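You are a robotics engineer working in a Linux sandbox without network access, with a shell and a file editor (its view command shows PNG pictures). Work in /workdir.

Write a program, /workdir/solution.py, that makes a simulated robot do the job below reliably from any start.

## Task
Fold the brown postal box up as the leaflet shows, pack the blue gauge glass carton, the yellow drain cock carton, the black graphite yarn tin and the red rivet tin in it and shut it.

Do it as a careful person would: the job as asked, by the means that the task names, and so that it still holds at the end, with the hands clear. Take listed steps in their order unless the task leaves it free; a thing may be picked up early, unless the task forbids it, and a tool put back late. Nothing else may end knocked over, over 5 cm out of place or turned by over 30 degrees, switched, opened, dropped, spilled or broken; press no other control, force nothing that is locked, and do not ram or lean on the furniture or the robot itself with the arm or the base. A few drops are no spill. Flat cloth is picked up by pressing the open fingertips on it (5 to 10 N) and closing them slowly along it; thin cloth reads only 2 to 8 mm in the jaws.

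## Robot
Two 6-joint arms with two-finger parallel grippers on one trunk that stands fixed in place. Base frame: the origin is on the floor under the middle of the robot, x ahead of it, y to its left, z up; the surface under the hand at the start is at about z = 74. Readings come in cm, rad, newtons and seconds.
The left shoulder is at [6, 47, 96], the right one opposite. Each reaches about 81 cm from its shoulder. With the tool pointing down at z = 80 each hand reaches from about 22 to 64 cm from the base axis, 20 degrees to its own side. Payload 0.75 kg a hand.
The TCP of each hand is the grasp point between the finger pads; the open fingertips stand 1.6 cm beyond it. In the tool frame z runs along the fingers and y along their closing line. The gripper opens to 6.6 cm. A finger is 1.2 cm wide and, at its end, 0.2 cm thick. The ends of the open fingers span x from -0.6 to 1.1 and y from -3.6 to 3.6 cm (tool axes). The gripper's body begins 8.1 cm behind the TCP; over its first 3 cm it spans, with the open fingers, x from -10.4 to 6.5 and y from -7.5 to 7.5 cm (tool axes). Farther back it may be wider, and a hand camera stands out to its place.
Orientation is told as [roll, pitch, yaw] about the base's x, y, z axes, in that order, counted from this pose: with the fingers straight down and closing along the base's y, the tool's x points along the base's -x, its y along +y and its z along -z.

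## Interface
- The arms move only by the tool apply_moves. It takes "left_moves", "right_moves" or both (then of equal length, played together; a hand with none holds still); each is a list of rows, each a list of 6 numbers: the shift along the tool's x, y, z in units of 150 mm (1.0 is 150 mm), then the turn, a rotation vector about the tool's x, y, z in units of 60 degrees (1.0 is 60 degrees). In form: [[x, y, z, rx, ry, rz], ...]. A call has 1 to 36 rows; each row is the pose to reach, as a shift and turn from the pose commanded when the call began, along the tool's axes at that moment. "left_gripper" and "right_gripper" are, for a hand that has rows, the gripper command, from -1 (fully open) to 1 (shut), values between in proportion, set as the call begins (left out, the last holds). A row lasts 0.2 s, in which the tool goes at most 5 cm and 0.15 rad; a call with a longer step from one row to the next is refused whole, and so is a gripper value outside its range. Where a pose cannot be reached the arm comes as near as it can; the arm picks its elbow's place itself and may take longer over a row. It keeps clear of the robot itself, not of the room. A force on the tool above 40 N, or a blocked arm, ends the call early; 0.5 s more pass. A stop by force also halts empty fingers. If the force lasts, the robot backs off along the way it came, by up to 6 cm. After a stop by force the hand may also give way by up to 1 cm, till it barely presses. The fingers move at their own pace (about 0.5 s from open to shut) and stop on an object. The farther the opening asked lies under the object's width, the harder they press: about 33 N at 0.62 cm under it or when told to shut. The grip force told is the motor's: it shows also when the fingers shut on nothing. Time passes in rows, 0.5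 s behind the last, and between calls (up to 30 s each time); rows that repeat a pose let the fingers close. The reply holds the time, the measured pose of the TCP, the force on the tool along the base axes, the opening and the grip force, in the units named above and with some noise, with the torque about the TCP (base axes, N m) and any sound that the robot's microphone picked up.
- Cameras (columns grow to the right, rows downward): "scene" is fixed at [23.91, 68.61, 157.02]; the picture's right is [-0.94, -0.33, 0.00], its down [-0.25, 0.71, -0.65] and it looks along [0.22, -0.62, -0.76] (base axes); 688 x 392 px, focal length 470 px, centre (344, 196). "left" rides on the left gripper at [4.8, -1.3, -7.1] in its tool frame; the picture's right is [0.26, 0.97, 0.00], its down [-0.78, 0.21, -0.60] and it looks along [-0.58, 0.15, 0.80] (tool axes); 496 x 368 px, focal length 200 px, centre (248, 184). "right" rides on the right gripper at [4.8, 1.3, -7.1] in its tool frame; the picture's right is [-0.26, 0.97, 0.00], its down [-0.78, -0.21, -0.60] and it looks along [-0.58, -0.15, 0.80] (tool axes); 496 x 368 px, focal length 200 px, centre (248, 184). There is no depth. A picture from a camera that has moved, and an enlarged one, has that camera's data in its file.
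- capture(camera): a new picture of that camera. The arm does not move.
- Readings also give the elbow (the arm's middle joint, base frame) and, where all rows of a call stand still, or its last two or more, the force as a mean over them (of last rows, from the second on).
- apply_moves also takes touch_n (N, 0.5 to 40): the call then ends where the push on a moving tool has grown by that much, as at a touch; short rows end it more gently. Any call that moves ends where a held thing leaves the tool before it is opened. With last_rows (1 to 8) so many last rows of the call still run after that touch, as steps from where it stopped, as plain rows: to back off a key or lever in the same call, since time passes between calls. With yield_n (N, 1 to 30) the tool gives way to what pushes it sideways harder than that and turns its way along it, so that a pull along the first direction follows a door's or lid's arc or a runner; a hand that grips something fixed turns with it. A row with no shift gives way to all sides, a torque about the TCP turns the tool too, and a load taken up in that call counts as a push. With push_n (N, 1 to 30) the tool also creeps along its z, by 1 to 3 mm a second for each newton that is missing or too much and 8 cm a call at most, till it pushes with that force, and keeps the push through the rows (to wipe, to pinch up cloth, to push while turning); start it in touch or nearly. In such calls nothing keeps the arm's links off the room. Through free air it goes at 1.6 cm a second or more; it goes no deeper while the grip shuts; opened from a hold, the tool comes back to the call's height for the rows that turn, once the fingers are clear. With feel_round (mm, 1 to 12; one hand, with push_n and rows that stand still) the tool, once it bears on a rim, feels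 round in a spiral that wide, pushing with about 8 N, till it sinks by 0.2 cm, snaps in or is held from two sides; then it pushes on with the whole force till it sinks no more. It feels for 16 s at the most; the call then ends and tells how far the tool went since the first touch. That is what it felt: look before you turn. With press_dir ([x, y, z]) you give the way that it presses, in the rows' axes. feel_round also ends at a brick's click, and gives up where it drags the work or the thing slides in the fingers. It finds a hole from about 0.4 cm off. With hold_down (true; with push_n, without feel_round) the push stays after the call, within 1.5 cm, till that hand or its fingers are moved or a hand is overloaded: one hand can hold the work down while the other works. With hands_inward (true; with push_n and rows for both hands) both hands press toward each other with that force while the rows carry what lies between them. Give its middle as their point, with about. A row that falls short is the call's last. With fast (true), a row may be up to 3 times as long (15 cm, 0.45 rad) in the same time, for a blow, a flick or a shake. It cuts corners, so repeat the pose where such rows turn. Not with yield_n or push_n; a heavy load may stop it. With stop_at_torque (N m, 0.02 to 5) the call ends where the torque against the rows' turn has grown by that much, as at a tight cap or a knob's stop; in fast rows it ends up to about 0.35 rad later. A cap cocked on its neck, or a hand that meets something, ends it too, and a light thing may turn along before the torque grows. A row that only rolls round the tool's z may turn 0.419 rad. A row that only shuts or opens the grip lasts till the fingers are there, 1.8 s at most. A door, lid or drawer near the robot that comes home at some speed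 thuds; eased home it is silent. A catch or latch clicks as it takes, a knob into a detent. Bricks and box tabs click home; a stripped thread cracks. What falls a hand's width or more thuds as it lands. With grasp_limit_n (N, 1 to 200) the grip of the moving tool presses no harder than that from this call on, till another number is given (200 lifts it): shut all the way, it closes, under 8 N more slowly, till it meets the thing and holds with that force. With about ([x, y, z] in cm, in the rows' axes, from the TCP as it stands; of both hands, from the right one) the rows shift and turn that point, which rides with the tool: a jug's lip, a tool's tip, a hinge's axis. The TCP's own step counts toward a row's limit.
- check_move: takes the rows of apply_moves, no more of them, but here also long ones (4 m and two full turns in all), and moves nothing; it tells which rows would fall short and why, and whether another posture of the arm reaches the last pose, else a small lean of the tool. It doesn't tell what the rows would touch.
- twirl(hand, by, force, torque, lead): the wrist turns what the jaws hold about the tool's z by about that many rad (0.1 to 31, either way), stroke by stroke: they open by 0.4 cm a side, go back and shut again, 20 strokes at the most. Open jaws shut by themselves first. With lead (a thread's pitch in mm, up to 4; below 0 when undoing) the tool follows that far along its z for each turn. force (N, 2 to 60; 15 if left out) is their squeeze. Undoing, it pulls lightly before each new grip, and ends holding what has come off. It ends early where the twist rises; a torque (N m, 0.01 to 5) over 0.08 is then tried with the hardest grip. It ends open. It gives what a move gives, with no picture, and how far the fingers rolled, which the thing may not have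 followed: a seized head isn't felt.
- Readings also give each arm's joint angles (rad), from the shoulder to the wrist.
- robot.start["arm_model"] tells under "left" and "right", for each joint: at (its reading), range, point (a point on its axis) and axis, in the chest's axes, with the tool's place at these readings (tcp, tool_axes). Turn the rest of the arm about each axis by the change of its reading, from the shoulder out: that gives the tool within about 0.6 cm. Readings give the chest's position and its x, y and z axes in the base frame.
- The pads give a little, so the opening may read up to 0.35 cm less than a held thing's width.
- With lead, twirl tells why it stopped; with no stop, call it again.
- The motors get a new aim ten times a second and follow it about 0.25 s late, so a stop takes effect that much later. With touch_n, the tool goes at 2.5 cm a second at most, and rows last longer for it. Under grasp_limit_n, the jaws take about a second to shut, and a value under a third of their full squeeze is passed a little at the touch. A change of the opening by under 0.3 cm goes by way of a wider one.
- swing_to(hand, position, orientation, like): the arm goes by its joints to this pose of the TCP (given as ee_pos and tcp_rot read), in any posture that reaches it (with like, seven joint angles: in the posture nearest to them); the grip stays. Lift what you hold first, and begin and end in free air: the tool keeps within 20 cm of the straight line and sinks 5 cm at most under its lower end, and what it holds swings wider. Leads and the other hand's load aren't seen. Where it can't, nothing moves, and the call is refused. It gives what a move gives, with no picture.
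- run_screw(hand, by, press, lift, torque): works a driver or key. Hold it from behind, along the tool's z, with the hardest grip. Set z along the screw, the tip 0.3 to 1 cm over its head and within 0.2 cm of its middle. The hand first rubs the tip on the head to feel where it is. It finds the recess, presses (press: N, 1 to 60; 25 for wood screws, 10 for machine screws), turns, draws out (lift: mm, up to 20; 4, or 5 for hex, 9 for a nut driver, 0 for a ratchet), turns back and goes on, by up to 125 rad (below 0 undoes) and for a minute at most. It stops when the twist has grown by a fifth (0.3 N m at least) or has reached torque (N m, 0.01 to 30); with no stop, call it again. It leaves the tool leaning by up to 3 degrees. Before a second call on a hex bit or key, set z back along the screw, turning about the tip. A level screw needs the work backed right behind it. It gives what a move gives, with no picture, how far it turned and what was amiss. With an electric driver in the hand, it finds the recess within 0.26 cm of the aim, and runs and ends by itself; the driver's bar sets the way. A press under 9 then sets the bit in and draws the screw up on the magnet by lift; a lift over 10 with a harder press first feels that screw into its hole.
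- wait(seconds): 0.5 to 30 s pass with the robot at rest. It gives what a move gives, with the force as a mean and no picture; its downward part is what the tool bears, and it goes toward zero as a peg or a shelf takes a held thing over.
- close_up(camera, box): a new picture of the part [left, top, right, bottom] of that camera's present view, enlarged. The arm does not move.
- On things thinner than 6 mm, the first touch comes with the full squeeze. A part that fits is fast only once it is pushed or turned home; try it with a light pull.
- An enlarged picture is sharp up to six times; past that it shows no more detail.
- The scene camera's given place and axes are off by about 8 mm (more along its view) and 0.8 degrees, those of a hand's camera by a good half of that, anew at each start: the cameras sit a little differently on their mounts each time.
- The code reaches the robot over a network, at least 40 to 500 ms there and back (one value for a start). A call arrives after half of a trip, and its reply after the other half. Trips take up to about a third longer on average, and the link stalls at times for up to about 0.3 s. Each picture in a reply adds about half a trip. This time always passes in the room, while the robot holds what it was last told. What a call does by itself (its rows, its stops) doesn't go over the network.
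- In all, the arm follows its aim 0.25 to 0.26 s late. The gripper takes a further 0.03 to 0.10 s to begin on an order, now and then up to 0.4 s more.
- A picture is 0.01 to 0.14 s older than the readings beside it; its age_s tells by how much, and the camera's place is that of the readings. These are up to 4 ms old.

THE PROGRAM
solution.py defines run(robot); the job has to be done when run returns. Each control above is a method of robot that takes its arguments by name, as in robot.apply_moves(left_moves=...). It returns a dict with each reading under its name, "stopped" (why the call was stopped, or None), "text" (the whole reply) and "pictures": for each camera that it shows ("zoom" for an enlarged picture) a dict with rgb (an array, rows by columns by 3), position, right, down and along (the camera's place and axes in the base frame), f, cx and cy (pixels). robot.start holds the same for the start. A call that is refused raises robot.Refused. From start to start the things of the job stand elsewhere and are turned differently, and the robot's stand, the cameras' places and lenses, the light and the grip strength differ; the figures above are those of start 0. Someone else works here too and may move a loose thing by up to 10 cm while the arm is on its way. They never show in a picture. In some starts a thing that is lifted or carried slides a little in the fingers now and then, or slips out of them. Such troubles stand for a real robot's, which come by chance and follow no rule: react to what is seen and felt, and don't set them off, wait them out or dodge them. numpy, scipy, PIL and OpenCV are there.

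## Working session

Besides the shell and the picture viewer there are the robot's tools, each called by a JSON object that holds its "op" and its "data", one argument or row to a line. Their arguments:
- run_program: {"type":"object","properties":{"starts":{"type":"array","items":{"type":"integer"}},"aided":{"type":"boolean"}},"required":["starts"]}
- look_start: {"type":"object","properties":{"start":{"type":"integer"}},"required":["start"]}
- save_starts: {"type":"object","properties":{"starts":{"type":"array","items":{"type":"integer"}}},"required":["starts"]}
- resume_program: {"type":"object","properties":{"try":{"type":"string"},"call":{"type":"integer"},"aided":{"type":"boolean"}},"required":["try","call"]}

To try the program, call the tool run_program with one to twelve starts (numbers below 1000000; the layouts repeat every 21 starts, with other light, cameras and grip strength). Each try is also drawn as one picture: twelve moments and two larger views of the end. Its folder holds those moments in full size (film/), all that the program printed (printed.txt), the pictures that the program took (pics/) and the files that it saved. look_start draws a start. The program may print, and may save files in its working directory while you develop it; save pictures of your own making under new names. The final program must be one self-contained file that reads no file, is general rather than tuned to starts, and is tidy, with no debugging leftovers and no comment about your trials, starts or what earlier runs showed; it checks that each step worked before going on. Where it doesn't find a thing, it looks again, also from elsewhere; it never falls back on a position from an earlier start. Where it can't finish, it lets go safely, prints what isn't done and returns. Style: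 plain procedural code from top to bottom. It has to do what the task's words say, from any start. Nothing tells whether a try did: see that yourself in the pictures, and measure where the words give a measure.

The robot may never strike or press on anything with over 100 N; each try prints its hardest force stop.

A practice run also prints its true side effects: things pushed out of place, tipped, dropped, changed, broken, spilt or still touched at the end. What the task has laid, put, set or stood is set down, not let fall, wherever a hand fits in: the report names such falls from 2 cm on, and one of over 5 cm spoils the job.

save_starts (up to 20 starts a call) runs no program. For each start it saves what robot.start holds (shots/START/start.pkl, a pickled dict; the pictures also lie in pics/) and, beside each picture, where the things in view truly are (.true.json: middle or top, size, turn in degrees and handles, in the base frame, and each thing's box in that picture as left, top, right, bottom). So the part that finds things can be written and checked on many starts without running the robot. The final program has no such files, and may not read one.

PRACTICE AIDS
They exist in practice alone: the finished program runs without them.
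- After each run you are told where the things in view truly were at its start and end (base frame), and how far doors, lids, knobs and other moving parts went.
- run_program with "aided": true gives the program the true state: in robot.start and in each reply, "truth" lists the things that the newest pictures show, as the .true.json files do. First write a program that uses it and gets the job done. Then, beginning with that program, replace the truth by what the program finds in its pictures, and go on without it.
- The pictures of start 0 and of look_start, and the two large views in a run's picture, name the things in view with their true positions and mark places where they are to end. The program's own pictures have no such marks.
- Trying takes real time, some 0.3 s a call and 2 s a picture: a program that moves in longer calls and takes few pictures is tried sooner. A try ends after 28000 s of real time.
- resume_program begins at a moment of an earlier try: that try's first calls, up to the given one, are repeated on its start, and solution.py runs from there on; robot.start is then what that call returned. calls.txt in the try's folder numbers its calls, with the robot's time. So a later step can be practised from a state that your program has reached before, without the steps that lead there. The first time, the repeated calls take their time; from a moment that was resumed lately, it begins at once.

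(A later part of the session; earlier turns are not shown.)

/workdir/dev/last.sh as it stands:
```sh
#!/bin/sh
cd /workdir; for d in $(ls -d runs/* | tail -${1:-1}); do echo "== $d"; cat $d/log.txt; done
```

```bash
cd /workdir; cat dev/v2/d_steps.py; cat dev/v2/y_dev.py; cat dev/v2/e.py
```

```text
# ---------------------------------------------------------------- steps

class Failed(Exception):
    """A step that could not be done."""


def begin(robot):
    start = robot.start
    state.update(robot=robot, chest=np.array(start['chest position'], float),
                 arms={hand: {key: np.array(value, float) for key, value in start['arm_model'][hand].items()}
                       for hand in HANDS},
                 errors={camera: np.zeros(len(spread)) for camera, spread in ERROR_SPREAD.items()})
    note(start)
    for hand in HANDS:
        take_up(hand)


def park(hand):
    side = 1 if hand == 'left' else -1
    swing(hand, (np.array([30.0, 56.0, 102.0]) if hand == 'left' else np.array([32.0, -30.0, 98.0]), TOOL_DOWN))


def level(azimuth):
    return np.array([cos(azimuth), sin(azimuth), 0.0])


def leaning(way, lean):
    return sin(lean) * way - cos(lean) * Z


def camera_on(target, R, distance):
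    """The pose of a hand with these axes whose camera sees the target just beyond the fingertips."""
    return target - distance * R @ unit([-0.35, 0, 1]) - R @ [4.8, 0, -7.1], R


def view_from(hand, target, azimuth, lean, camera, distance):
    """Look at the target with the fingers leaning toward azimuth, or as near to that as the arm reaches."""
    toward = unit((target - SHOULDER[hand]) * [1, 1, 0])
    for share in np.arange(0, 1.01, 0.1):
        fingers = (1 - share) * leaning(level(azimuth), lean) + share * leaning(toward, 50)
        pose = camera_on(target, axes(fingers, level(camera)), distance)
        if posture_for(hand, [shifted(pose, 2 * toward)])[1] and pose[0][2] > BENCH + 12:
            swing(hand, pose)
            note(state['robot'].wait(seconds=0.5))
            return [look(hand)]
    return []


def find_blank():
    flat = {'x': 40.0, 'y': 22.0, 'yaw': 0.0, **{name: 0.0 for name in list(PANELS)[1:]}}
    park('left')
    park('right')
    views = [look('scene')]
    return refine(search_place(flat, views, 18, 60), views)


def calibrate(box):
    """Look at the flat blank from many sides, to learn how far the readings of arms and cameras are off."""
    middle = box_point(box, 4, 0)
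    views = [look('scene')]
    for azimuth, lean, camera, distance in ((-90, 48, 180, 32), (0, 35, 180, 32), (0, 35, 90, 32), (-90, 15, 90, 32),
                                            (90, 30, 180, 30), (180, 15, 180, 34), (-90, 30, -110, 32), (0, 0, 180, 38)):
        views += view_from('left', middle, azimuth, lean, camera, distance)
    park('left')
    for azimuth, lean, camera, distance in ((90, 50, -90, 36), (90, 45, 180, 34), (60, 20, 180, 36), (90, 25, -20, 36),
                                            (120, 25, -90, 36), (20, 40, -130, 34)):
        views += view_from('right', box_point(box, 2, -6), azimuth, lean, camera, distance)
    park('right')
    views.append(look('scene'))
    return fit_errors(box, views)


def hold_down(box, u, v, force=16):
    """The right hand presses the card onto the bench at (u, v), and goes on pressing."""
    tip = box_point(box, u, v, CARD)
    way = unit((tip - SHOULDER['right']) * [1, 1, 0])
    pose = tip_pose(tip, axes(leaning(way, lean_for('right', tip, way, least=25)), -way))
    swing('right', shifted(pose, 10 * Z))
    move('right', shifted(pose, 2 * Z), step=2, width=0, hold=1)
    move('right', shifted(state['right'], (pose[0] - measured('right')[0]) - 0.6 * way), step=1.0, hold=1)
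    status(f"down {fingertip('right') - tip}", ['right'])  #DEV
    push('right', -Z, force, 7, hold_down=True)
    status(f"hold {fingertip('right') - tip}", ['right'])  #DEV


def let_go(hand='right', rise=16.0):
    """Lift a pressing hand off; its command lies some way under the surface."""
    move(hand, shifted(state[hand], rise * Z), step=2.5)
    swing(hand, measured(hand))


def slide_blank(box, shift):
    """Press a fingertip on the floor of the box and slide it over the bench."""
    pose = tip_pose(box_point(box, 0, 0, CARD), TOOL_DOWN)
    swing('left', shifted(pose, 9 * Z))
    move('left', shifted(pose, 0.2 * Z), step=1.5, width=0, hold=1)
    push('left', -Z, 4, 5)
    push('left', -Z, 4, 1, [shifted(state['left'], (shift + unit(shift)) * k / 8) for k in range(1, 9)])
    let_go('left', 9)
    return moved(box, shift)


def prise_up(box, u):
    """With the right side held down, a fingertip pushes against the blank's left edge, lifts it by friction
    and bends the left side, so that its edge stays off the bench. Returns whether the finger kept its hold."""
    _, U, V = box_axes(box)
    R = axes(leaning(-V, 61), -U)
    start = tip_pose(box_point(box, u, 15.8, 0.3), R, 3.3)
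    swing('left', shifted(start, 8 * Z))
    move('left', shifted(start, 0.5 * Z), step=1.5, hold=1, width=6.6)
    move('left', shifted(start, -0.9 * Z), step=0.1, touch_n=3)
    gap = (fingertip('left', 3.3) - box_point(box, u, 14.3)) @ V
    move('left', shifted(state['left'], 0.1 * Z - gap * V), step=0.3)
    push('left', -V, 7, 3)
    edge = fingertip('left', 3.3)
    status(f"poke v={(edge - box_point(box, 0, 0)) @ V:.2f} z={edge[2] - BENCH:.2f}", ['left'])  #DEV
    hinge, last = edge - 25.1 * V, 0
    shift = measured('left')[0] - state['left'][0]
    state['left'], aim = shifted(state['left'], shift), state['aim']['left']
    aim['command'] = shifted(aim['command'], shift)
    for angle, size, force, rows in ((8, 1.3, 6, 0), (28, 3.5, 6, 0), (32, 1.5, 10, 2)):
        path = [swung(state['left'], hinge, U, a - last) for a in steps(last, angle, size)]
        push('left', -cos((angle + last) / 2) * V - sin((angle + last) / 2) * Z, force, rows, path)
        reach, last = np.linalg.norm(fingertip('left', 3.3) - hinge), angle
        status(f'{angle} reach {reach:.1f}', ['left'])  #DEV
        if reach < 24.0:
            break
    path = [shifted(swung(state['left'], hinge, U, -a * last / 32), a / 6 * V) for a in (5, 10, 15, 20)]
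    move('left', path + [shifted(path[-1], 5 * V + 3 * Z)], step=2)
    status('released', ['left'])  #DEV
    return last == 32


def pinch_pose(box, name, angle, lift, camera, depth=2.6, offset=0.0):
    """The hand's pose with the flap between the jaws at this angle, the fingertips depth cm from its crease
    and the crease lift cm above its place."""
    point, out, normal, axis = crease(box, name)
    way = cos(angle) * out + sin(angle) * normal
    side = axis if axis @ camera > 0 else -axis
    return tip_pose(point + lift * Z + depth * way - offset * side, axes(-way, side))


def holds_card(hand='left'):
    return 0.1 < opening(hand) < 0.6


def fold_left_side(box, goal):
    _, U, V = box_axes(box)

    def raised(tilt, angle, lift=0.0):
        return pinch_pose(moved(box, 20.3 * (cos(tilt) - 1) * V), 'left side', angle, 20.3 * sin(tilt) + lift, -U)

    R = axes(leaning(-V, 61), -U)
    path = [tip_pose(box_point(box, 0, v, w), R, 3.3) for v, w in ((16.3, 0.85), (13.6, 0.85), (12.6, 1.6), (11.9, 2.4))]
    swing('left', shifted(path[0], 7 * Z))
    move('left', path[0], step=1.5, hold=1, width=6.6)
    move('left', path[1:], step=0.6, hold=1)
    status('around', ['left'])  #DEV
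    move('left', raised(11, 29, 0.3), step=0.5, hold=3, width=0)
    status('pinched', ['left'])  #DEV
    if not holds_card():
        raise Failed('the left side is not in the jaws')
    path = [raised(tilt, tilt + 10, 0.7) for tilt in (25, 35, 45, 55, 65, 72)] + [raised(tilt, 80) for tilt in (55, 40, 25)]
    move('left', path[:6], step=2, hold=1)
    status('raised', HANDS)  #DEV
    shot('raised', 22)  #DEV
    move('left', path[6:], step=2.5)
    let_go()
    park('right')
    move('left', pinch_pose(box, 'left side', 80, 0.8, -U), step=1)
    half = {**goal, 'yaw': box['yaw'] * 0.7}
    move('left', [pinch_pose(b, 'left side', 80, 0.8, -box_axes(b)[1]) for b in (half, goal)], step=1.5, angle=0.07)
    status('reposed', ['left'])  #DEV
    over_fold(goal, 'left side', -box_axes(goal)[1], 80, 168)
    release()


def over_fold(box, name, camera, start, end):
    """Fold the pinched flap over as far as the gripper's body allows. Then turn the open jaws upright,
    press the flap on to the end angle with one fingertip, and let it come back between the jaws."""
    point, out, normal, axis = crease(box, name)

    def pressing(angle, fingers, width):
        R = pinch_pose(box, name, fingers, 0, camera)[1]
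        tip = point + 2.6 * (cos(angle) * out + sin(angle) * normal) + CARD / 2 * (sin(angle) * out - cos(angle) * normal)
        return tip_pose(tip, R, np.sign(R[:, 1] @ np.cross(R[:, 2], -axis)) * width / 2)

    move('left', [pinch_pose(box, name, a, 0.2, camera) for a in steps(start, 138, 7)], hold=1)
    status(f'{name} 138', ['left'])  #DEV
    move('left', pressing(140, 122, 1.3), width=1.3, angle=0.1)
    move('left', pressing(140, 96, 2.6), width=2.6, angle=0.1)
    status(f'{name} upright', ['left'])  #DEV
    move('left', [pressing(a, 96, 2.6) for a in steps(140, end, 6)], hold=2)
    status(f'{name} {end}', ['left'])  #DEV
    shot(short(name))  #DEV
    move('left', [pressing(a, min(a, 96), 2.6) for a in steps(end, 92, 10)] + [pinch_pose(box, name, 86, 0.2, camera)])


def release(width=3.5, back=8.0, hand='left'):
    grip(hand, width, 3)
    move(hand, shifted(state[hand], -back * state[hand][1][:, 2]), step=2)
    status('released', [hand])  #DEV


def fold_right_side(box):
    _, U, V = box_axes(box)
    angle = max(40, box['right side'])
    grasp = pinch_pose(box, 'right side', angle, 0.3, -U)
    swing('left', shifted(grasp, -2.5 * V + 9 * Z), [pinch_pose(box, 'right side', a, 0, -U) for a in (40, 90, 138)])
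    away = -4.5 * grasp[1][:, 2]
    move('left', [shifted(grasp, away), grasp], step=1.2, hold=1, width=4.0)
    status('around', ['left'])  #DEV
    grip('left', 0)
    status('pinched', ['left'])  #DEV
    if not holds_card():
        raise Failed('the right side is not in the jaws')
    over_fold(box, 'right side', -U, angle, 168)
    release()


def ear_pose(box, name, angle, out=0.0, side=None):
    """The hand's pose with an ear between the jaws, the fingers coming down along its crease."""
    point, flat, normal, axis = crease({**box, PANELS[name][0]: side} if side else box, name)
    up, way = axis * np.sign(axis[2]), cos(angle) * flat + sin(angle) * normal
    return tip_pose(point + 3.3 * way + (out + 0.5) * up, axes(-up, way))


def fold_ear(box, name, end=152):
    """Roll an ear about its crease. That leans outward meanwhile, so the bench keeps the box from turning along."""
    start = box[name]
    path = [ear_pose(box, name, a, side=72) for a in steps(start, end, 7)]
    take('left', ear_pose(box, name, start), name, path)
    move('left', path, hold=3)
    status(f'{name} {end}', ['left'])  #DEV
    move('left', [ear_pose(box, name, a, side=side) for a, side in ((130, 74), (110, 82), (95, 90), (85, 92))], hold=1)
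    release(2.5, 7)


def side_grasp(box, name, u, angle, slant):
    """The hand's pose with a side between the jaws at u, the fingers slanting so far toward the box's front."""
    _, U, V = box_axes(box)
    point, out, normal, _ = crease(box, name)
    up = cos(angle) * out + sin(angle) * normal
    return tip_pose(point + u * U + 1.8 * up, axes(-cos(slant) * up - sin(slant) * U, -U))


def take(hand, grasp, what, then=(), width=3.2):
    """Come along the fingers to the grasp and pinch the card there."""
    back = -grasp[1][:, 2]
    swing(hand, shifted(grasp, 9 * back), [grasp, *then])
    move(hand, [shifted(grasp, 4 * back), grasp], step=1.3, width=width, hold=1)
    status('around', [hand])  #DEV
    move(hand, grasp, width=0, hold=3)
    if not holds_card(hand):
        raise Failed(f'the {what} is not in the jaws')


def tip_forward(box, goal, name, tilt):
    """Carry the box by an ear to its place and tip it forward there: the bench bends the front wall up."""
    V = box_axes(goal)[2]
    grasp = shifted(ear_pose(goal, name, 88, side=88), 0.3 * Z)
    path = [swung(grasp, crease(goal, 'front wall')[0] + 0.3 * Z, V, -a) for a in np.linspace(0, tilt, 7)]
    take('left', ear_pose(box, name, box[name]), name, path)
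    move('left', [shifted(state['left'], 0.3 * Z), grasp], step=1.2, angle=0.06, hold=1)
    status('placed', ['left'])  #DEV
    move('left', path[1:4], step=2.5, hold=1)
    status('half', ['left'])  #DEV
    move('left', path[4:], step=2.5, hold=1)
    status('tipped', ['left'])  #DEV
    shot('tipped', 22)  #DEV
    move('left', path[-2::-1], step=2.5, hold=1)
    release(2.5, 7)


def hold_left_side(box, goal):
    grasp = side_grasp(goal, 'left side', 1, 92, 0)
    take('left', side_grasp(box, 'left side', 1, box['left side'], 0), 'left side', [grasp])
    move('left', [shifted(state['left'], 0.3 * Z), shifted(grasp, 0.3 * Z)], step=1.0, angle=0.07, hold=1)
    status('placed', ['left'])  #DEV
    push('left', -Z, 16, 5, hold_down=True)
    status('held', ['left'])  #DEV


def go(hand, poses, **options):
    stopped = move(hand, poses, **options)
    if stopped:
        raise Failed(f'the {hand} hand was stopped: {stopped}')


def roll_front_wall(box):
    """The left hand holds the box; a finger of the right pushes the front wall up and rolls the inner
    wall over the ears; then the jaws squeeze both walls till the tabs drop into their slots."""
    _, U, V = box_axes(box)
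    aside = lean_for('right', box_point(box, -7.3, -4.8, 2.3), V, least=15, reach=55)
    log('aside', aside)  #DEV

    def on_inner_wall(angles, far):
        R, t = panel_frames({**box, **dict(zip(('front wall', 'wall top', 'inner wall'), angles))})['inner wall']
        return R @ [-13.14 - far, -4.8, -CARD / 2] + t

    def pusher(tip, lean, width=0.0):
        R = turn(V, -lean) @ axes(leaning(V, aside), -V)
        return tip_pose(tip - 0.4 * R[:, 0], R, np.sign(R[:, 1] @ U) * (width / 2 + 0.2))

    def at(u, w):
        return box_point(box, u, -4.8, w)

    swing('right', pusher(at(-18.7, 9), -2), [pusher(at(-4, 4), 14)])
    go('right', pusher(at(-18.7, 1.8), -2), step=1.5, width=0, hold=1)
    trim('right')
    go('right', [pusher(at(u, w), 0) for u, w in ((-17.7, 1.9), (-17.0, 2.9), (-16.0, 4.4))], step=0.6, hold=1)
    status('first', HANDS)  #DEV
    trim('right')
    go('right', [pusher(at(u, w), 0) for u, w in ((-15.0, 5.9), (-12.7, 7.6))], step=0.6, hold=1)
    status('up', HANDS)  #DEV
    trim('right')
    go('right', pusher(at(-9.7, 8.5), 4, 5.8), width=5.8, step=0.3, hold=2)
    status('open', HANDS)  #DEV
    trim('right')
    go('right', [pusher(on_inner_wall(angles, 3.6), 10, 5.8) for angles in ((88, 15, 10), (90, 30, 20))], step=0.6, hold=1)
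    status('bent', HANDS)  #DEV
    shot('bent')  #DEV
    go('right', [pusher(on_inner_wall(angles, 3.5), 14, 5.8) for angles in ((90, 44, 34), (90, 54, 42))], step=0.6, hold=1)
    status('over', HANDS)  #DEV
    shot('over')  #DEV
    for u, w, lean, width in ((-3.6, 4.0, 12, 4.9), (-4.3, 3.4, 6, 3.9), (-4.7, 2.3, 0, 3.0), (-5.6, 2.0, 0, 2.1)):
        go('right', pusher(at(u, w), lean, width), width=width, step=0.6, hold=1)
        status(f'down {w}', HANDS)  #DEV
        if w == 3.4: shot('down')  #DEV
    go('right', pusher(at(-7.1, 2.0), 0), width=0, hold=4)
    status('squeezed', HANDS)  #DEV
    shot('squeezed')  #DEV


import pickle, os, time
np.set_printoptions(precision=2,suppress=True,linewidth=200)
LOG=open('log.txt','w'); STATES={}; TR={}; DEV={'calls':0,'pics':0}
def log(*a):
    print(*a,file=LOG); LOG.flush()
def short(k): return ''.join(w[0] for w in k.split()) if k!='lid' else k
def dev_note(r):
    DEV['calls']+=1
    seen=[]
    for o in r.get('truth',[]) or []:
        k=o['name'].replace('brown postal box ',''); TR[k]=o; seen.append(k)
    DEV['seen']=seen
def dev_row(hand,pose,angles,reached):
    if not reached: DEV['unreached']=pose[0]
def dev_moved(hand,goal,options):
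    r=state['reading']
    if 'unreached' in DEV: log('  !! IK',hand,DEV.pop('unreached'),joints(hand))
    if r['stopped'] and 'touch_n' not in options: log('  !! STOP',hand,f"#{DEV['calls']-1}",r['stopped'][:100])
    p,R=measured(hand); e=np.linalg.norm(p-goal[0]); a=np.degrees(np.linalg.norm(rotation_vector(R.T@goal[1])))
    if not r['stopped'] and 'push_n' not in options and (e>1.5 or a>5): log(f'  !! short {hand} {p-goal[0]} {a:.0f}deg goal {goal[0]} #{DEV["calls"]-1}')
    odd=[l for l in r['text'].split('\n') if not l.startswith(('left_','right_','clock','chest','left joints','right joints'))]
    if odd and odd!=DEV.get('odd'): log('  text',odd); DEV['odd']=odd
    if 0 and any(w in r['text'].lower() for w in('sound','click','thud')): log('  sound t=',r['clock'],[l for l in r['text'].split('\n') if any(w in l.lower() for w in('sound','click','thud'))])
    keep()
def keep():
    STATES[state['reading']['clock']]=pickle.dumps(({k:v for k,v in state.items() if k not in('robot','reading')},TR,DEV))
def save_states(): pickle.dump(STATES,open('states.pkl','wb'))
def dev_resume(robot,folder):
    st=pickle.load(open(folder+'/states.pkl','rb')); k=min(st,key=lambda c:abs(c-robot.start['clock']))
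    a,b,c=pickle.loads(st[k]); state.update(a); TR.update(b); DEV.update(c); STATES.update({c:v for c,v in st.items() if c<=k}); log('resumed',k,robot.start['clock'])
    for h in HANDS:
        if h not in state['aim']: state['aim'][h]={'command':as_read(h,state[h],joints(h)),'drift':np.zeros(7)}
def angles(box=None):
    if box: return f"{box['x']:.1f} {box['y']:.1f} {box['yaw']:.1f} "+' '.join(f"{short(k)}={box[k]:.0f}" for k in PANELS if abs(box.get(k,0))>1.4)
    return ' '.join(f"{short(k)}={TR[k]['now']:.0f}" for k in PANELS if k in DEV['seen'] and 'now' in TR[k] and abs(TR[k]['now'])>1.4)
def status(tag='',hands=()):
    r=state['reading']; b=TR.get('brown postal box',{})
    s=f"[{tag}] #{DEV['calls']-1} t={r['clock']}"
    if b: s+=f" box={b.get('centre')} {b.get('yaw',-90)+90:.0f}{' tilt=%d'%b['tilt'] if b['tilt'] else ''} {angles()}"
    for h in hands:
        p,R=measured(h); pc,Rc=state[h]
        s+=f" | {h[0]} off={(p-pc).round(1)}{'' if not state['trim'][h].any() else ' trim=%s'%state['trim'][h].round(1)} F={np.array(r.get(h+'_mean force',r[h+'_contact_force'])).round(0)} w={r[h+'_gripper_width']}"
    log(s)
def dev_look(camera,reply,name=None):
    dev_note(reply); DEV['pics']+=1
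    pic=reply['pictures'].get(camera) or reply['pictures']['zoom']
    pickle.dump({'pic':pic,'cam':camera,'state':{k:v for k,v in state.items() if k not in('robot','reading')},'reading':{k:v for k,v in state['reading'].items() if k not in('pictures','truth')},'truth':TR,'seen':DEV['seen']},open(f"{name or 'v%02d'%DEV['pics']}.pkl",'wb'))
    if name: cv2.imwrite(name+'.png',pic['rgb'][...,::-1])
def snap(cam,box=None,name=None):
    rb=state['robot']
    dev_look(cam,rb.close_up(camera=cam,box=[int(b) for b in box]) if box is not None else rb.capture(camera=cam),name)
def scene_zoom(P,half,name=None):
    d=DEV['scenecam']
    u,v=project(d,P); k=half*d['f']/((np.asarray(P)-d['eye'])@d['axes'][:,2])
    return snap('scene',[max(0,u-k*1.75),max(0,v-k),min(688,u+k*1.75),min(392,v+k)],name)
def true_box():
    b=TR['brown postal box']; box={'x':b['centre'][0],'y':b['centre'][1],'yaw':b['yaw']+90}
    for k in PANELS:
        if k!='base': box[k]=TR[k]['now'] if k in TR else 0.0
    if 'front wall' in DEV['seen'] and not b['tilt']:
        a=TR['front wall']['axis']; y=np.degrees(np.arctan2(-a[0],a[1]))
        if abs(y-box['yaw'])<1.2: box['yaw']=(y+box['yaw'])/2
    return box
def shot(name,half=16,u=3,v=0):
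    scene_zoom(box_point(true_box(),u,v,4),half,name)
def true_look(lid=False):
    if lid:
        R,t=panel_frames(true_box())['lid']; scene_zoom(R@[22,0,0]+t,9)
    return true_box()
def run(robot):
    if robot.start['clock']>0:
        state['robot']=robot; state['reading']=robot.start; dev_resume(robot,RESUME); dev_note(robot.start); DEV['calls']-=1
    else:
        begin(robot); DEV['scenecam']={k:v for k,v in view_of('scene',robot.start['pictures']['scene']).items() if k in('eye','axes','f','centre')}
    try: body()
    finally: save_states()
def find(box,flaps=(),u=2,lid=False):
    views=view_from('left',box_point(box,u,0),0,10,180,34)
    tb=true_look(lid)
    try:
        b,n=refine(search_place(box,views,4,10),views,flaps)
        log('   seen',angles(b),n,'| true',angles(tb))
    except Exception as e: log('vision',repr(e))
    state['box']=tb; keep()
    return tb
RESUME='/workdir/runs/048_start10'
def body():
    box=true_box()
    release(2.5,7)
    box=true_look()
    goal={**box,'x':42.5,'y':18.6,'yaw':0}
    hold_left_side(box,goal)
    box=true_look()
    roll_front_wall(box)
    release(3.5, 9,'right')
    park('right')
    grip('left',3); let_go('left',9)
    box=find(true_box(),())
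    shot('c'); status('end')
```

```bash
cd /workdir; cat dev/v2/c_vision.py; sh dev/last.sh 1; ls start0/pics; ls runs | tail -30
```

```text
# ---------------------------------------------------------------- seeing

def view_of(camera, picture):
    """A picture with its maps of what looks like card and what like the bench."""
    red, green, blue = cv2.split(np.asarray(picture['rgb'], np.float32))
    warm = (red - green) / (red + green + 30)
    yellow = (green - blue) / (green + blue + 30)
    view = {'camera': camera, 'f': picture['f'], 'centre': np.array([picture['cx'], picture['cy']]),
            'read': (np.array(picture['position']), np.column_stack([picture[k] for k in ('right', 'down', 'along')])),
            'angles': joints(camera) if camera in HANDS else None, 'rgb': picture['rgb'], 'red': red,
            'card': ramp(warm, 0.02, 0.07) * ramp(warm, 0.27, 0.22) * ramp(red, 35, 55) * ramp(yellow, 0, 0.03),
            'bench': ramp(warm, -0.02, -0.07)}
    return placed(view, state['errors'][camera])


def ramp(values, zero, one):
    return np.clip((values - zero) / (one - zero), 0, 1)


def placed(view, errors):
    """The view with its camera where these errors put it."""
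    eye, C = view['read']
    eye, C = eye + C @ errors[:3], C @ rotation(errors[3:6])
    if len(errors) > 6:
        Q, t = arm_error(view['camera'], view['angles'], errors)
        eye, C = Q @ eye + t, Q @ C
    return {**view, 'eye': eye, 'axes': C}


def look(camera):
    reply = state['robot'].capture(camera=camera)
    dev_look(camera, reply)  #DEV
    return view_of(camera, reply['pictures'][camera])


def project(view, points):
    seen = (points - view['eye']) @ view['axes']
    return view['centre'] + view['f'] * seen[..., :2] / np.maximum(seen[..., 2:], 1.0)


def sample(image, pixels):
    pixels = np.clip(pixels - 0.5, -5, 3000).astype(np.float32)
    values = cv2.remap(image, pixels[..., 0], pixels[..., 1], cv2.INTER_LINEAR)
    return values.reshape(pixels.shape[:-1])


def edge_samples():
    """Points along the panels' outlines: the panel's number, the point and the way out of the panel;
    and a map of the flat blank that holds the panels' numbers."""
    samples, chart = [], np.full((700, 1100), -1, np.int16)
    for number, (_, _, _, corners) in enumerate(PANELS.values()):
        corners = np.array(corners, np.float32)
        cv2.fillPoly(chart, [np.round(corners * 20 + (400, 350)).astype(np.int32)], number)
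        sense = np.sign(cv2.contourArea(corners, True))
        for a, b in zip(corners, np.roll(corners, -1, axis=0)):
            length = np.linalg.norm(b - a)
            way = (b - a) / length
            samples += [[number, *(a + way * d), 0, sense * way[1], -sense * way[0], 0]
                        for d in np.arange(0.4, length - 0.35, 0.8)]
    samples = np.array(samples)
    return samples[:, 0].astype(int), samples[:, 1:4], samples[:, 4:], chart


EDGE_PANEL, EDGE_POINT, EDGE_WAY, CHART = edge_samples()


def first_hit(frames, eye, points):
    """How far along the ray from the eye to each point (1 is the point) the box is met first."""
    nearest = np.full(len(points), np.inf)
    for number, (R, t) in enumerate(frames.values()):
        start, ways = (eye - t) @ R, (points - eye) @ R
        share = -start[2] / (ways[:, 2] + 1e-9)
        cell = np.clip((start[:2] + share[:, None] * ways[:, :2]) * 20 + (400.5, 350.5), 0, (1099, 699)).astype(int)
        hit = (CHART[cell[:, 1], cell[:, 0]] == number) & (share > 0)
        nearest[hit] = np.minimum(nearest[hit], share[hit])
    return nearest


def edges_of(box, eye):
    """The edge samples on the panels' faces toward the eye, their ways out, and the faces' normals."""
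    frames = panel_frames(box)
    R, t = (np.array(part)[EDGE_PANEL] for part in zip(*frames.values()))
    points = np.einsum('nij,nj->ni', R, EDGE_POINT) + t
    normals = R[:, :, 2] * np.sign(np.sum((eye - points) * R[:, :, 2], axis=1))[:, None]
    return points + normals * CARD / 2, np.einsum('nij,nj->ni', R, EDGE_WAY), normals, frames


def silhouette(box, view):
    """The edge samples that have card on one side and none on the other: their numbers, pixels,
    ways out in the picture, and the width of the dark cut edge there."""
    points, ways, normals, frames = edges_of(box, view['eye'])
    along = np.cross(normals, ways)
    sight = points - view['eye']
    out = np.cross(along, sight)
    out *= (np.sign(np.sum(out * ways, axis=1)) / np.linalg.norm(out, axis=1))[:, None]
    keep = sight @ view['axes'][:, 2] > 4
    keep &= np.sum(out * ways, axis=1) > 0.25
    for distance in (0.35, 0.8):
        keep &= np.isinf(first_hit(frames, view['eye'], points + distance * out))
    pixels = project(view, points)
    tangent = project(view, points + 0.1 * along) - pixels
    across = tangent[:, ::-1] * (1, -1) / (np.linalg.norm(tangent, axis=1, keepdims=True) + 1e-9)
    across *= np.sign(np.sum(across * (project(view, points + 0.1 * out) - pixels), axis=1))[:, None]
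    cut = np.maximum(0, np.sum(across * (project(view, points - CARD * normals) - pixels), axis=1))
    return np.flatnonzero(keep), pixels[keep], across[keep], cut[keep]


def match_edges(box, view, reach):
    """Search across the box's outline for the step from card to bench: sample numbers, pixels, ways across."""
    numbers, pixels, across, cut = silhouette(box, view)
    if len(numbers) == 0:
        return numbers, pixels, across
    offsets, way = np.arange(-reach, reach + 0.1, 0.5), across[:, None]
    lines = pixels[:, None] + offsets[:, None] * way
    drop = sample(view['red'], lines - way) - sample(view['red'], lines + way)
    score = sample(view['card'], lines - 2 * way) * sample(view['bench'], lines + (2.5 + cut[:, None, None]) * way)
    score *= np.maximum(drop, 0) * (1 - 0.3 * (offsets / reach) ** 2)
    near = np.abs(offsets - offsets[score.argmax(axis=1), None]) <= 1.5
    weights = np.maximum(drop, 1e-3) ** 4 * near
    found = score.max(axis=1) > 6
    pixels = pixels + (weights @ offsets / weights.sum(axis=1))[:, None] * across
    return numbers[found], pixels[found], across[found]


def edge_misses(box, view, matches):
    numbers, pixels, across = matches
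    return np.sum((project(view, edges_of(box, view['eye'])[0][numbers]) - pixels) * across, axis=1)


def fit(misses, start, spread, scale=1.0, prior=None, rounds=4):
    """Robust least squares: misses (pixels) to zero, the unknowns near prior by about their spread."""
    x, prior = np.array(start, float), start if prior is None else prior
    for _ in range(rounds):
        r = misses(x)
        J = np.column_stack([(misses(x + change) - r) * 1e3 for change in np.diag(spread) * 1e-3])
        weights = 1 / (1 + (r / scale) ** 2) / scale ** 2 / 2
        x -= spread * np.linalg.solve(J.T @ (J * weights[:, None]) + np.eye(len(x)),
                                      J.T @ (weights * r) + (x - prior) / spread)
    return x


def with_values(box, names, values):
    return {**box, **dict(zip(names, map(float, values)))}


def search_place(box, views, distance, degrees):
    """The place within this distance and turn at which the box's outline fits the views best."""
    shifts = np.arange(-distance, distance + 0.01, 0.75)
    shifts = np.stack(np.meshgrid(shifts, shifts, [0.0]), axis=-1).reshape(-1, 1, 3)
    best = (-1, box)
    for yaw in box['yaw'] + np.arange(-degrees, degrees + 0.01, 2.5):
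        turned, score = {**box, 'yaw': yaw}, np.zeros(len(shifts))
        for view in views:
            numbers = silhouette(turned, view)[0][::2]
            if len(numbers):
                points, ways = (part[numbers] for part in edges_of(turned, view['eye'])[:2])
                score += np.sum(sample(view['card'], project(view, points - 0.7 * ways + shifts))
                                * sample(view['bench'], project(view, points + 0.9 * ways + shifts)), axis=1)
        if score.max() > best[0]:
            best = score.max(), moved(turned, shifts[score.argmax(), 0])
    return best[1]


def refine(box, views, flaps=(), reaches=(1.5, 0.7, 0.4)):
    """Fit the box's place, and the angles of these flaps, to the edges in the views.
    Returns the box and the number of edge points that agree."""
    names = ['x', 'y', 'yaw', *flaps]
    first, spread = np.array([box[name] for name in names]), np.array([2.0, 2.0, 5.0] + [12.0] * len(flaps))
    for reach in reaches:
        pixels = [max(3, reach * view['f'] / np.linalg.norm(box_point(box, 0, 0) - view['eye'])) for view in views]
        matches = [match_edges(box, view, size) for view, size in zip(views, pixels)]

        def misses(values):
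            guess = with_values(box, names, values)
            return np.concatenate([edge_misses(guess, view, match) for view, match in zip(views, matches)])

        values = fit(misses, [box[name] for name in names], spread, 2.5 * reach, first, rounds=3)
        box = with_values(box, names, values)
    return box, int(np.sum(np.abs(misses(values)) < 1.5))


def align_view(box, view):
    """Match a picture of an uncalibrated camera to the flat blank."""
    shifts = np.arange(-50, 51, 2.5)
    shifts = np.stack(np.meshgrid(shifts, shifts), axis=-1).reshape(-1, 1, 2)
    best = (-1, np.zeros(6))
    for roll in np.radians([-7, -3.5, 0, 3.5, 7]):
        _, pixels, across, _ = silhouette(box, placed(view, np.array([0, 0, 0, 0, 0, roll])))
        score = np.sum(sample(view['card'], pixels - 3 * across + shifts)
                       * sample(view['bench'], pixels + 4 * across + shifts), axis=1)
        if score.max() > best[0]:
            right, down = shifts[score.argmax(), 0] / view['f'] / 1.2
            best = score.max(), np.array([0, 0, 0, down, -right, roll])
    errors = best[1]
    for reach in (14, 8, 4, 3):
        matches = match_edges(box, placed(view, errors), reach)
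        errors = fit(lambda x: edge_misses(box, placed(view, x), matches), errors,
                     np.array([1.5, 1.5, 1.5, 0.06, 0.06, 0.06]), reach / 4, np.zeros(6))
    return matches


def fit_errors(box, views):
    """Find the errors of cameras and arms, and the flat blank's place, from these views of it.
    Returns the box and, for each view, how many edge points agree."""
    cameras = sorted({view['camera'] for view in views})
    ends = np.cumsum([3] + [len(ERROR_SPREAD[camera]) for camera in cameras])
    spread = np.concatenate([[3, 3, 4]] + [ERROR_SPREAD[camera] for camera in cameras])
    spread[:3] *= DEV.get('anchor', 1)  #DEV

    def unpack(x):
        errors = dict(zip(cameras, np.split(x, ends)[1:]))
        return with_values(box, ('x', 'y', 'yaw'), x), errors, [placed(view, errors[view['camera']]) for view in views]

    def misses(x):
        guess, _, seen = unpack(x)
        return [edge_misses(guess, view, match) for view, match in zip(seen, matches)]

    matches = [align_view(box, view) for view in views]
    x = first = np.r_[box['x'], box['y'], box['yaw'], np.zeros(ends[-1] - 3)]
    for scale in (12, 3, 1):
        x = fit(lambda x: np.concatenate(misses(x)), x, spread, scale, first, rounds=2)
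        if scale < 12:
            guess, errors, seen = unpack(x)
            matches = [match_edges(guess, view, 4) for view in seen]
    state['errors'].update(errors)
    return guess, [int(np.sum(np.abs(part) < 1.2)) for part in misses(x)]
== runs/052_start10
resumed 294.2 294.2
[released] #152 t=297.3 box=[43.9, 27.8, 74.2] 5 ls=68 rs=73 lfe=78 rfe=78 lbe=79 rbe=77 fw=17 | l off=[-0.   0.1 -0.3] F=[ 0.  0. -6.] w=2.44
[around] #154 t=301.7 box=[43.9, 27.8, 74.2] 5 ls=68 lfe=78 rfe=78 lbe=79 rbe=77 fw=17 | l off=[ 0.   0.1 -0.1] F=[-0.  0.  4.] w=3.2
[placed] #156 t=306.9 box=[42.4, 18.6, 74.4] 0 tilt=1 ls=90 lfe=78 rfe=78 lbe=79 rbe=77 fw=13 | l off=[-0.1  0.   0.1] F=[-10.   4.   3.] w=0.18
[held] #157 t=308.9 box=[42.6, 18.4, 74.1] 0 ls=90 lfe=78 rfe=78 lbe=79 rbe=76 fw=10 | l off=[ 0.2 -0.2 -0.5] F=[-10.   5.  17.] w=0.18
aside 43.0
  !! short right [-0.2   0.15  1.57] 1deg goal [23.76 12.98 77.42] #159
  text ["right hand out of reach, approached as far as the arm can: row 5 (row 5: the arm would meet the robot's body; short by 1.5 cm and 0.0 rad)", 'stops so far: 1, the hardest at 40 N']
000_left.json
000_left.png
000_right.json
000_right.png
000_scene.json
000_scene.png
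026_start10
027_start1
027_start10
028_start10
028_start6
029_start10
030_start10
031_start10
032_start10
033_start10
034_start10
035_start10
036_start10
037_start10
038_start10
038_start3
039_start10
040_start10
041_start10
042_start10
043_start10
044_start10
045_start10
046_start10
047_start10
048_start10
049_start10
050_start10
051_start10
052_start10
```

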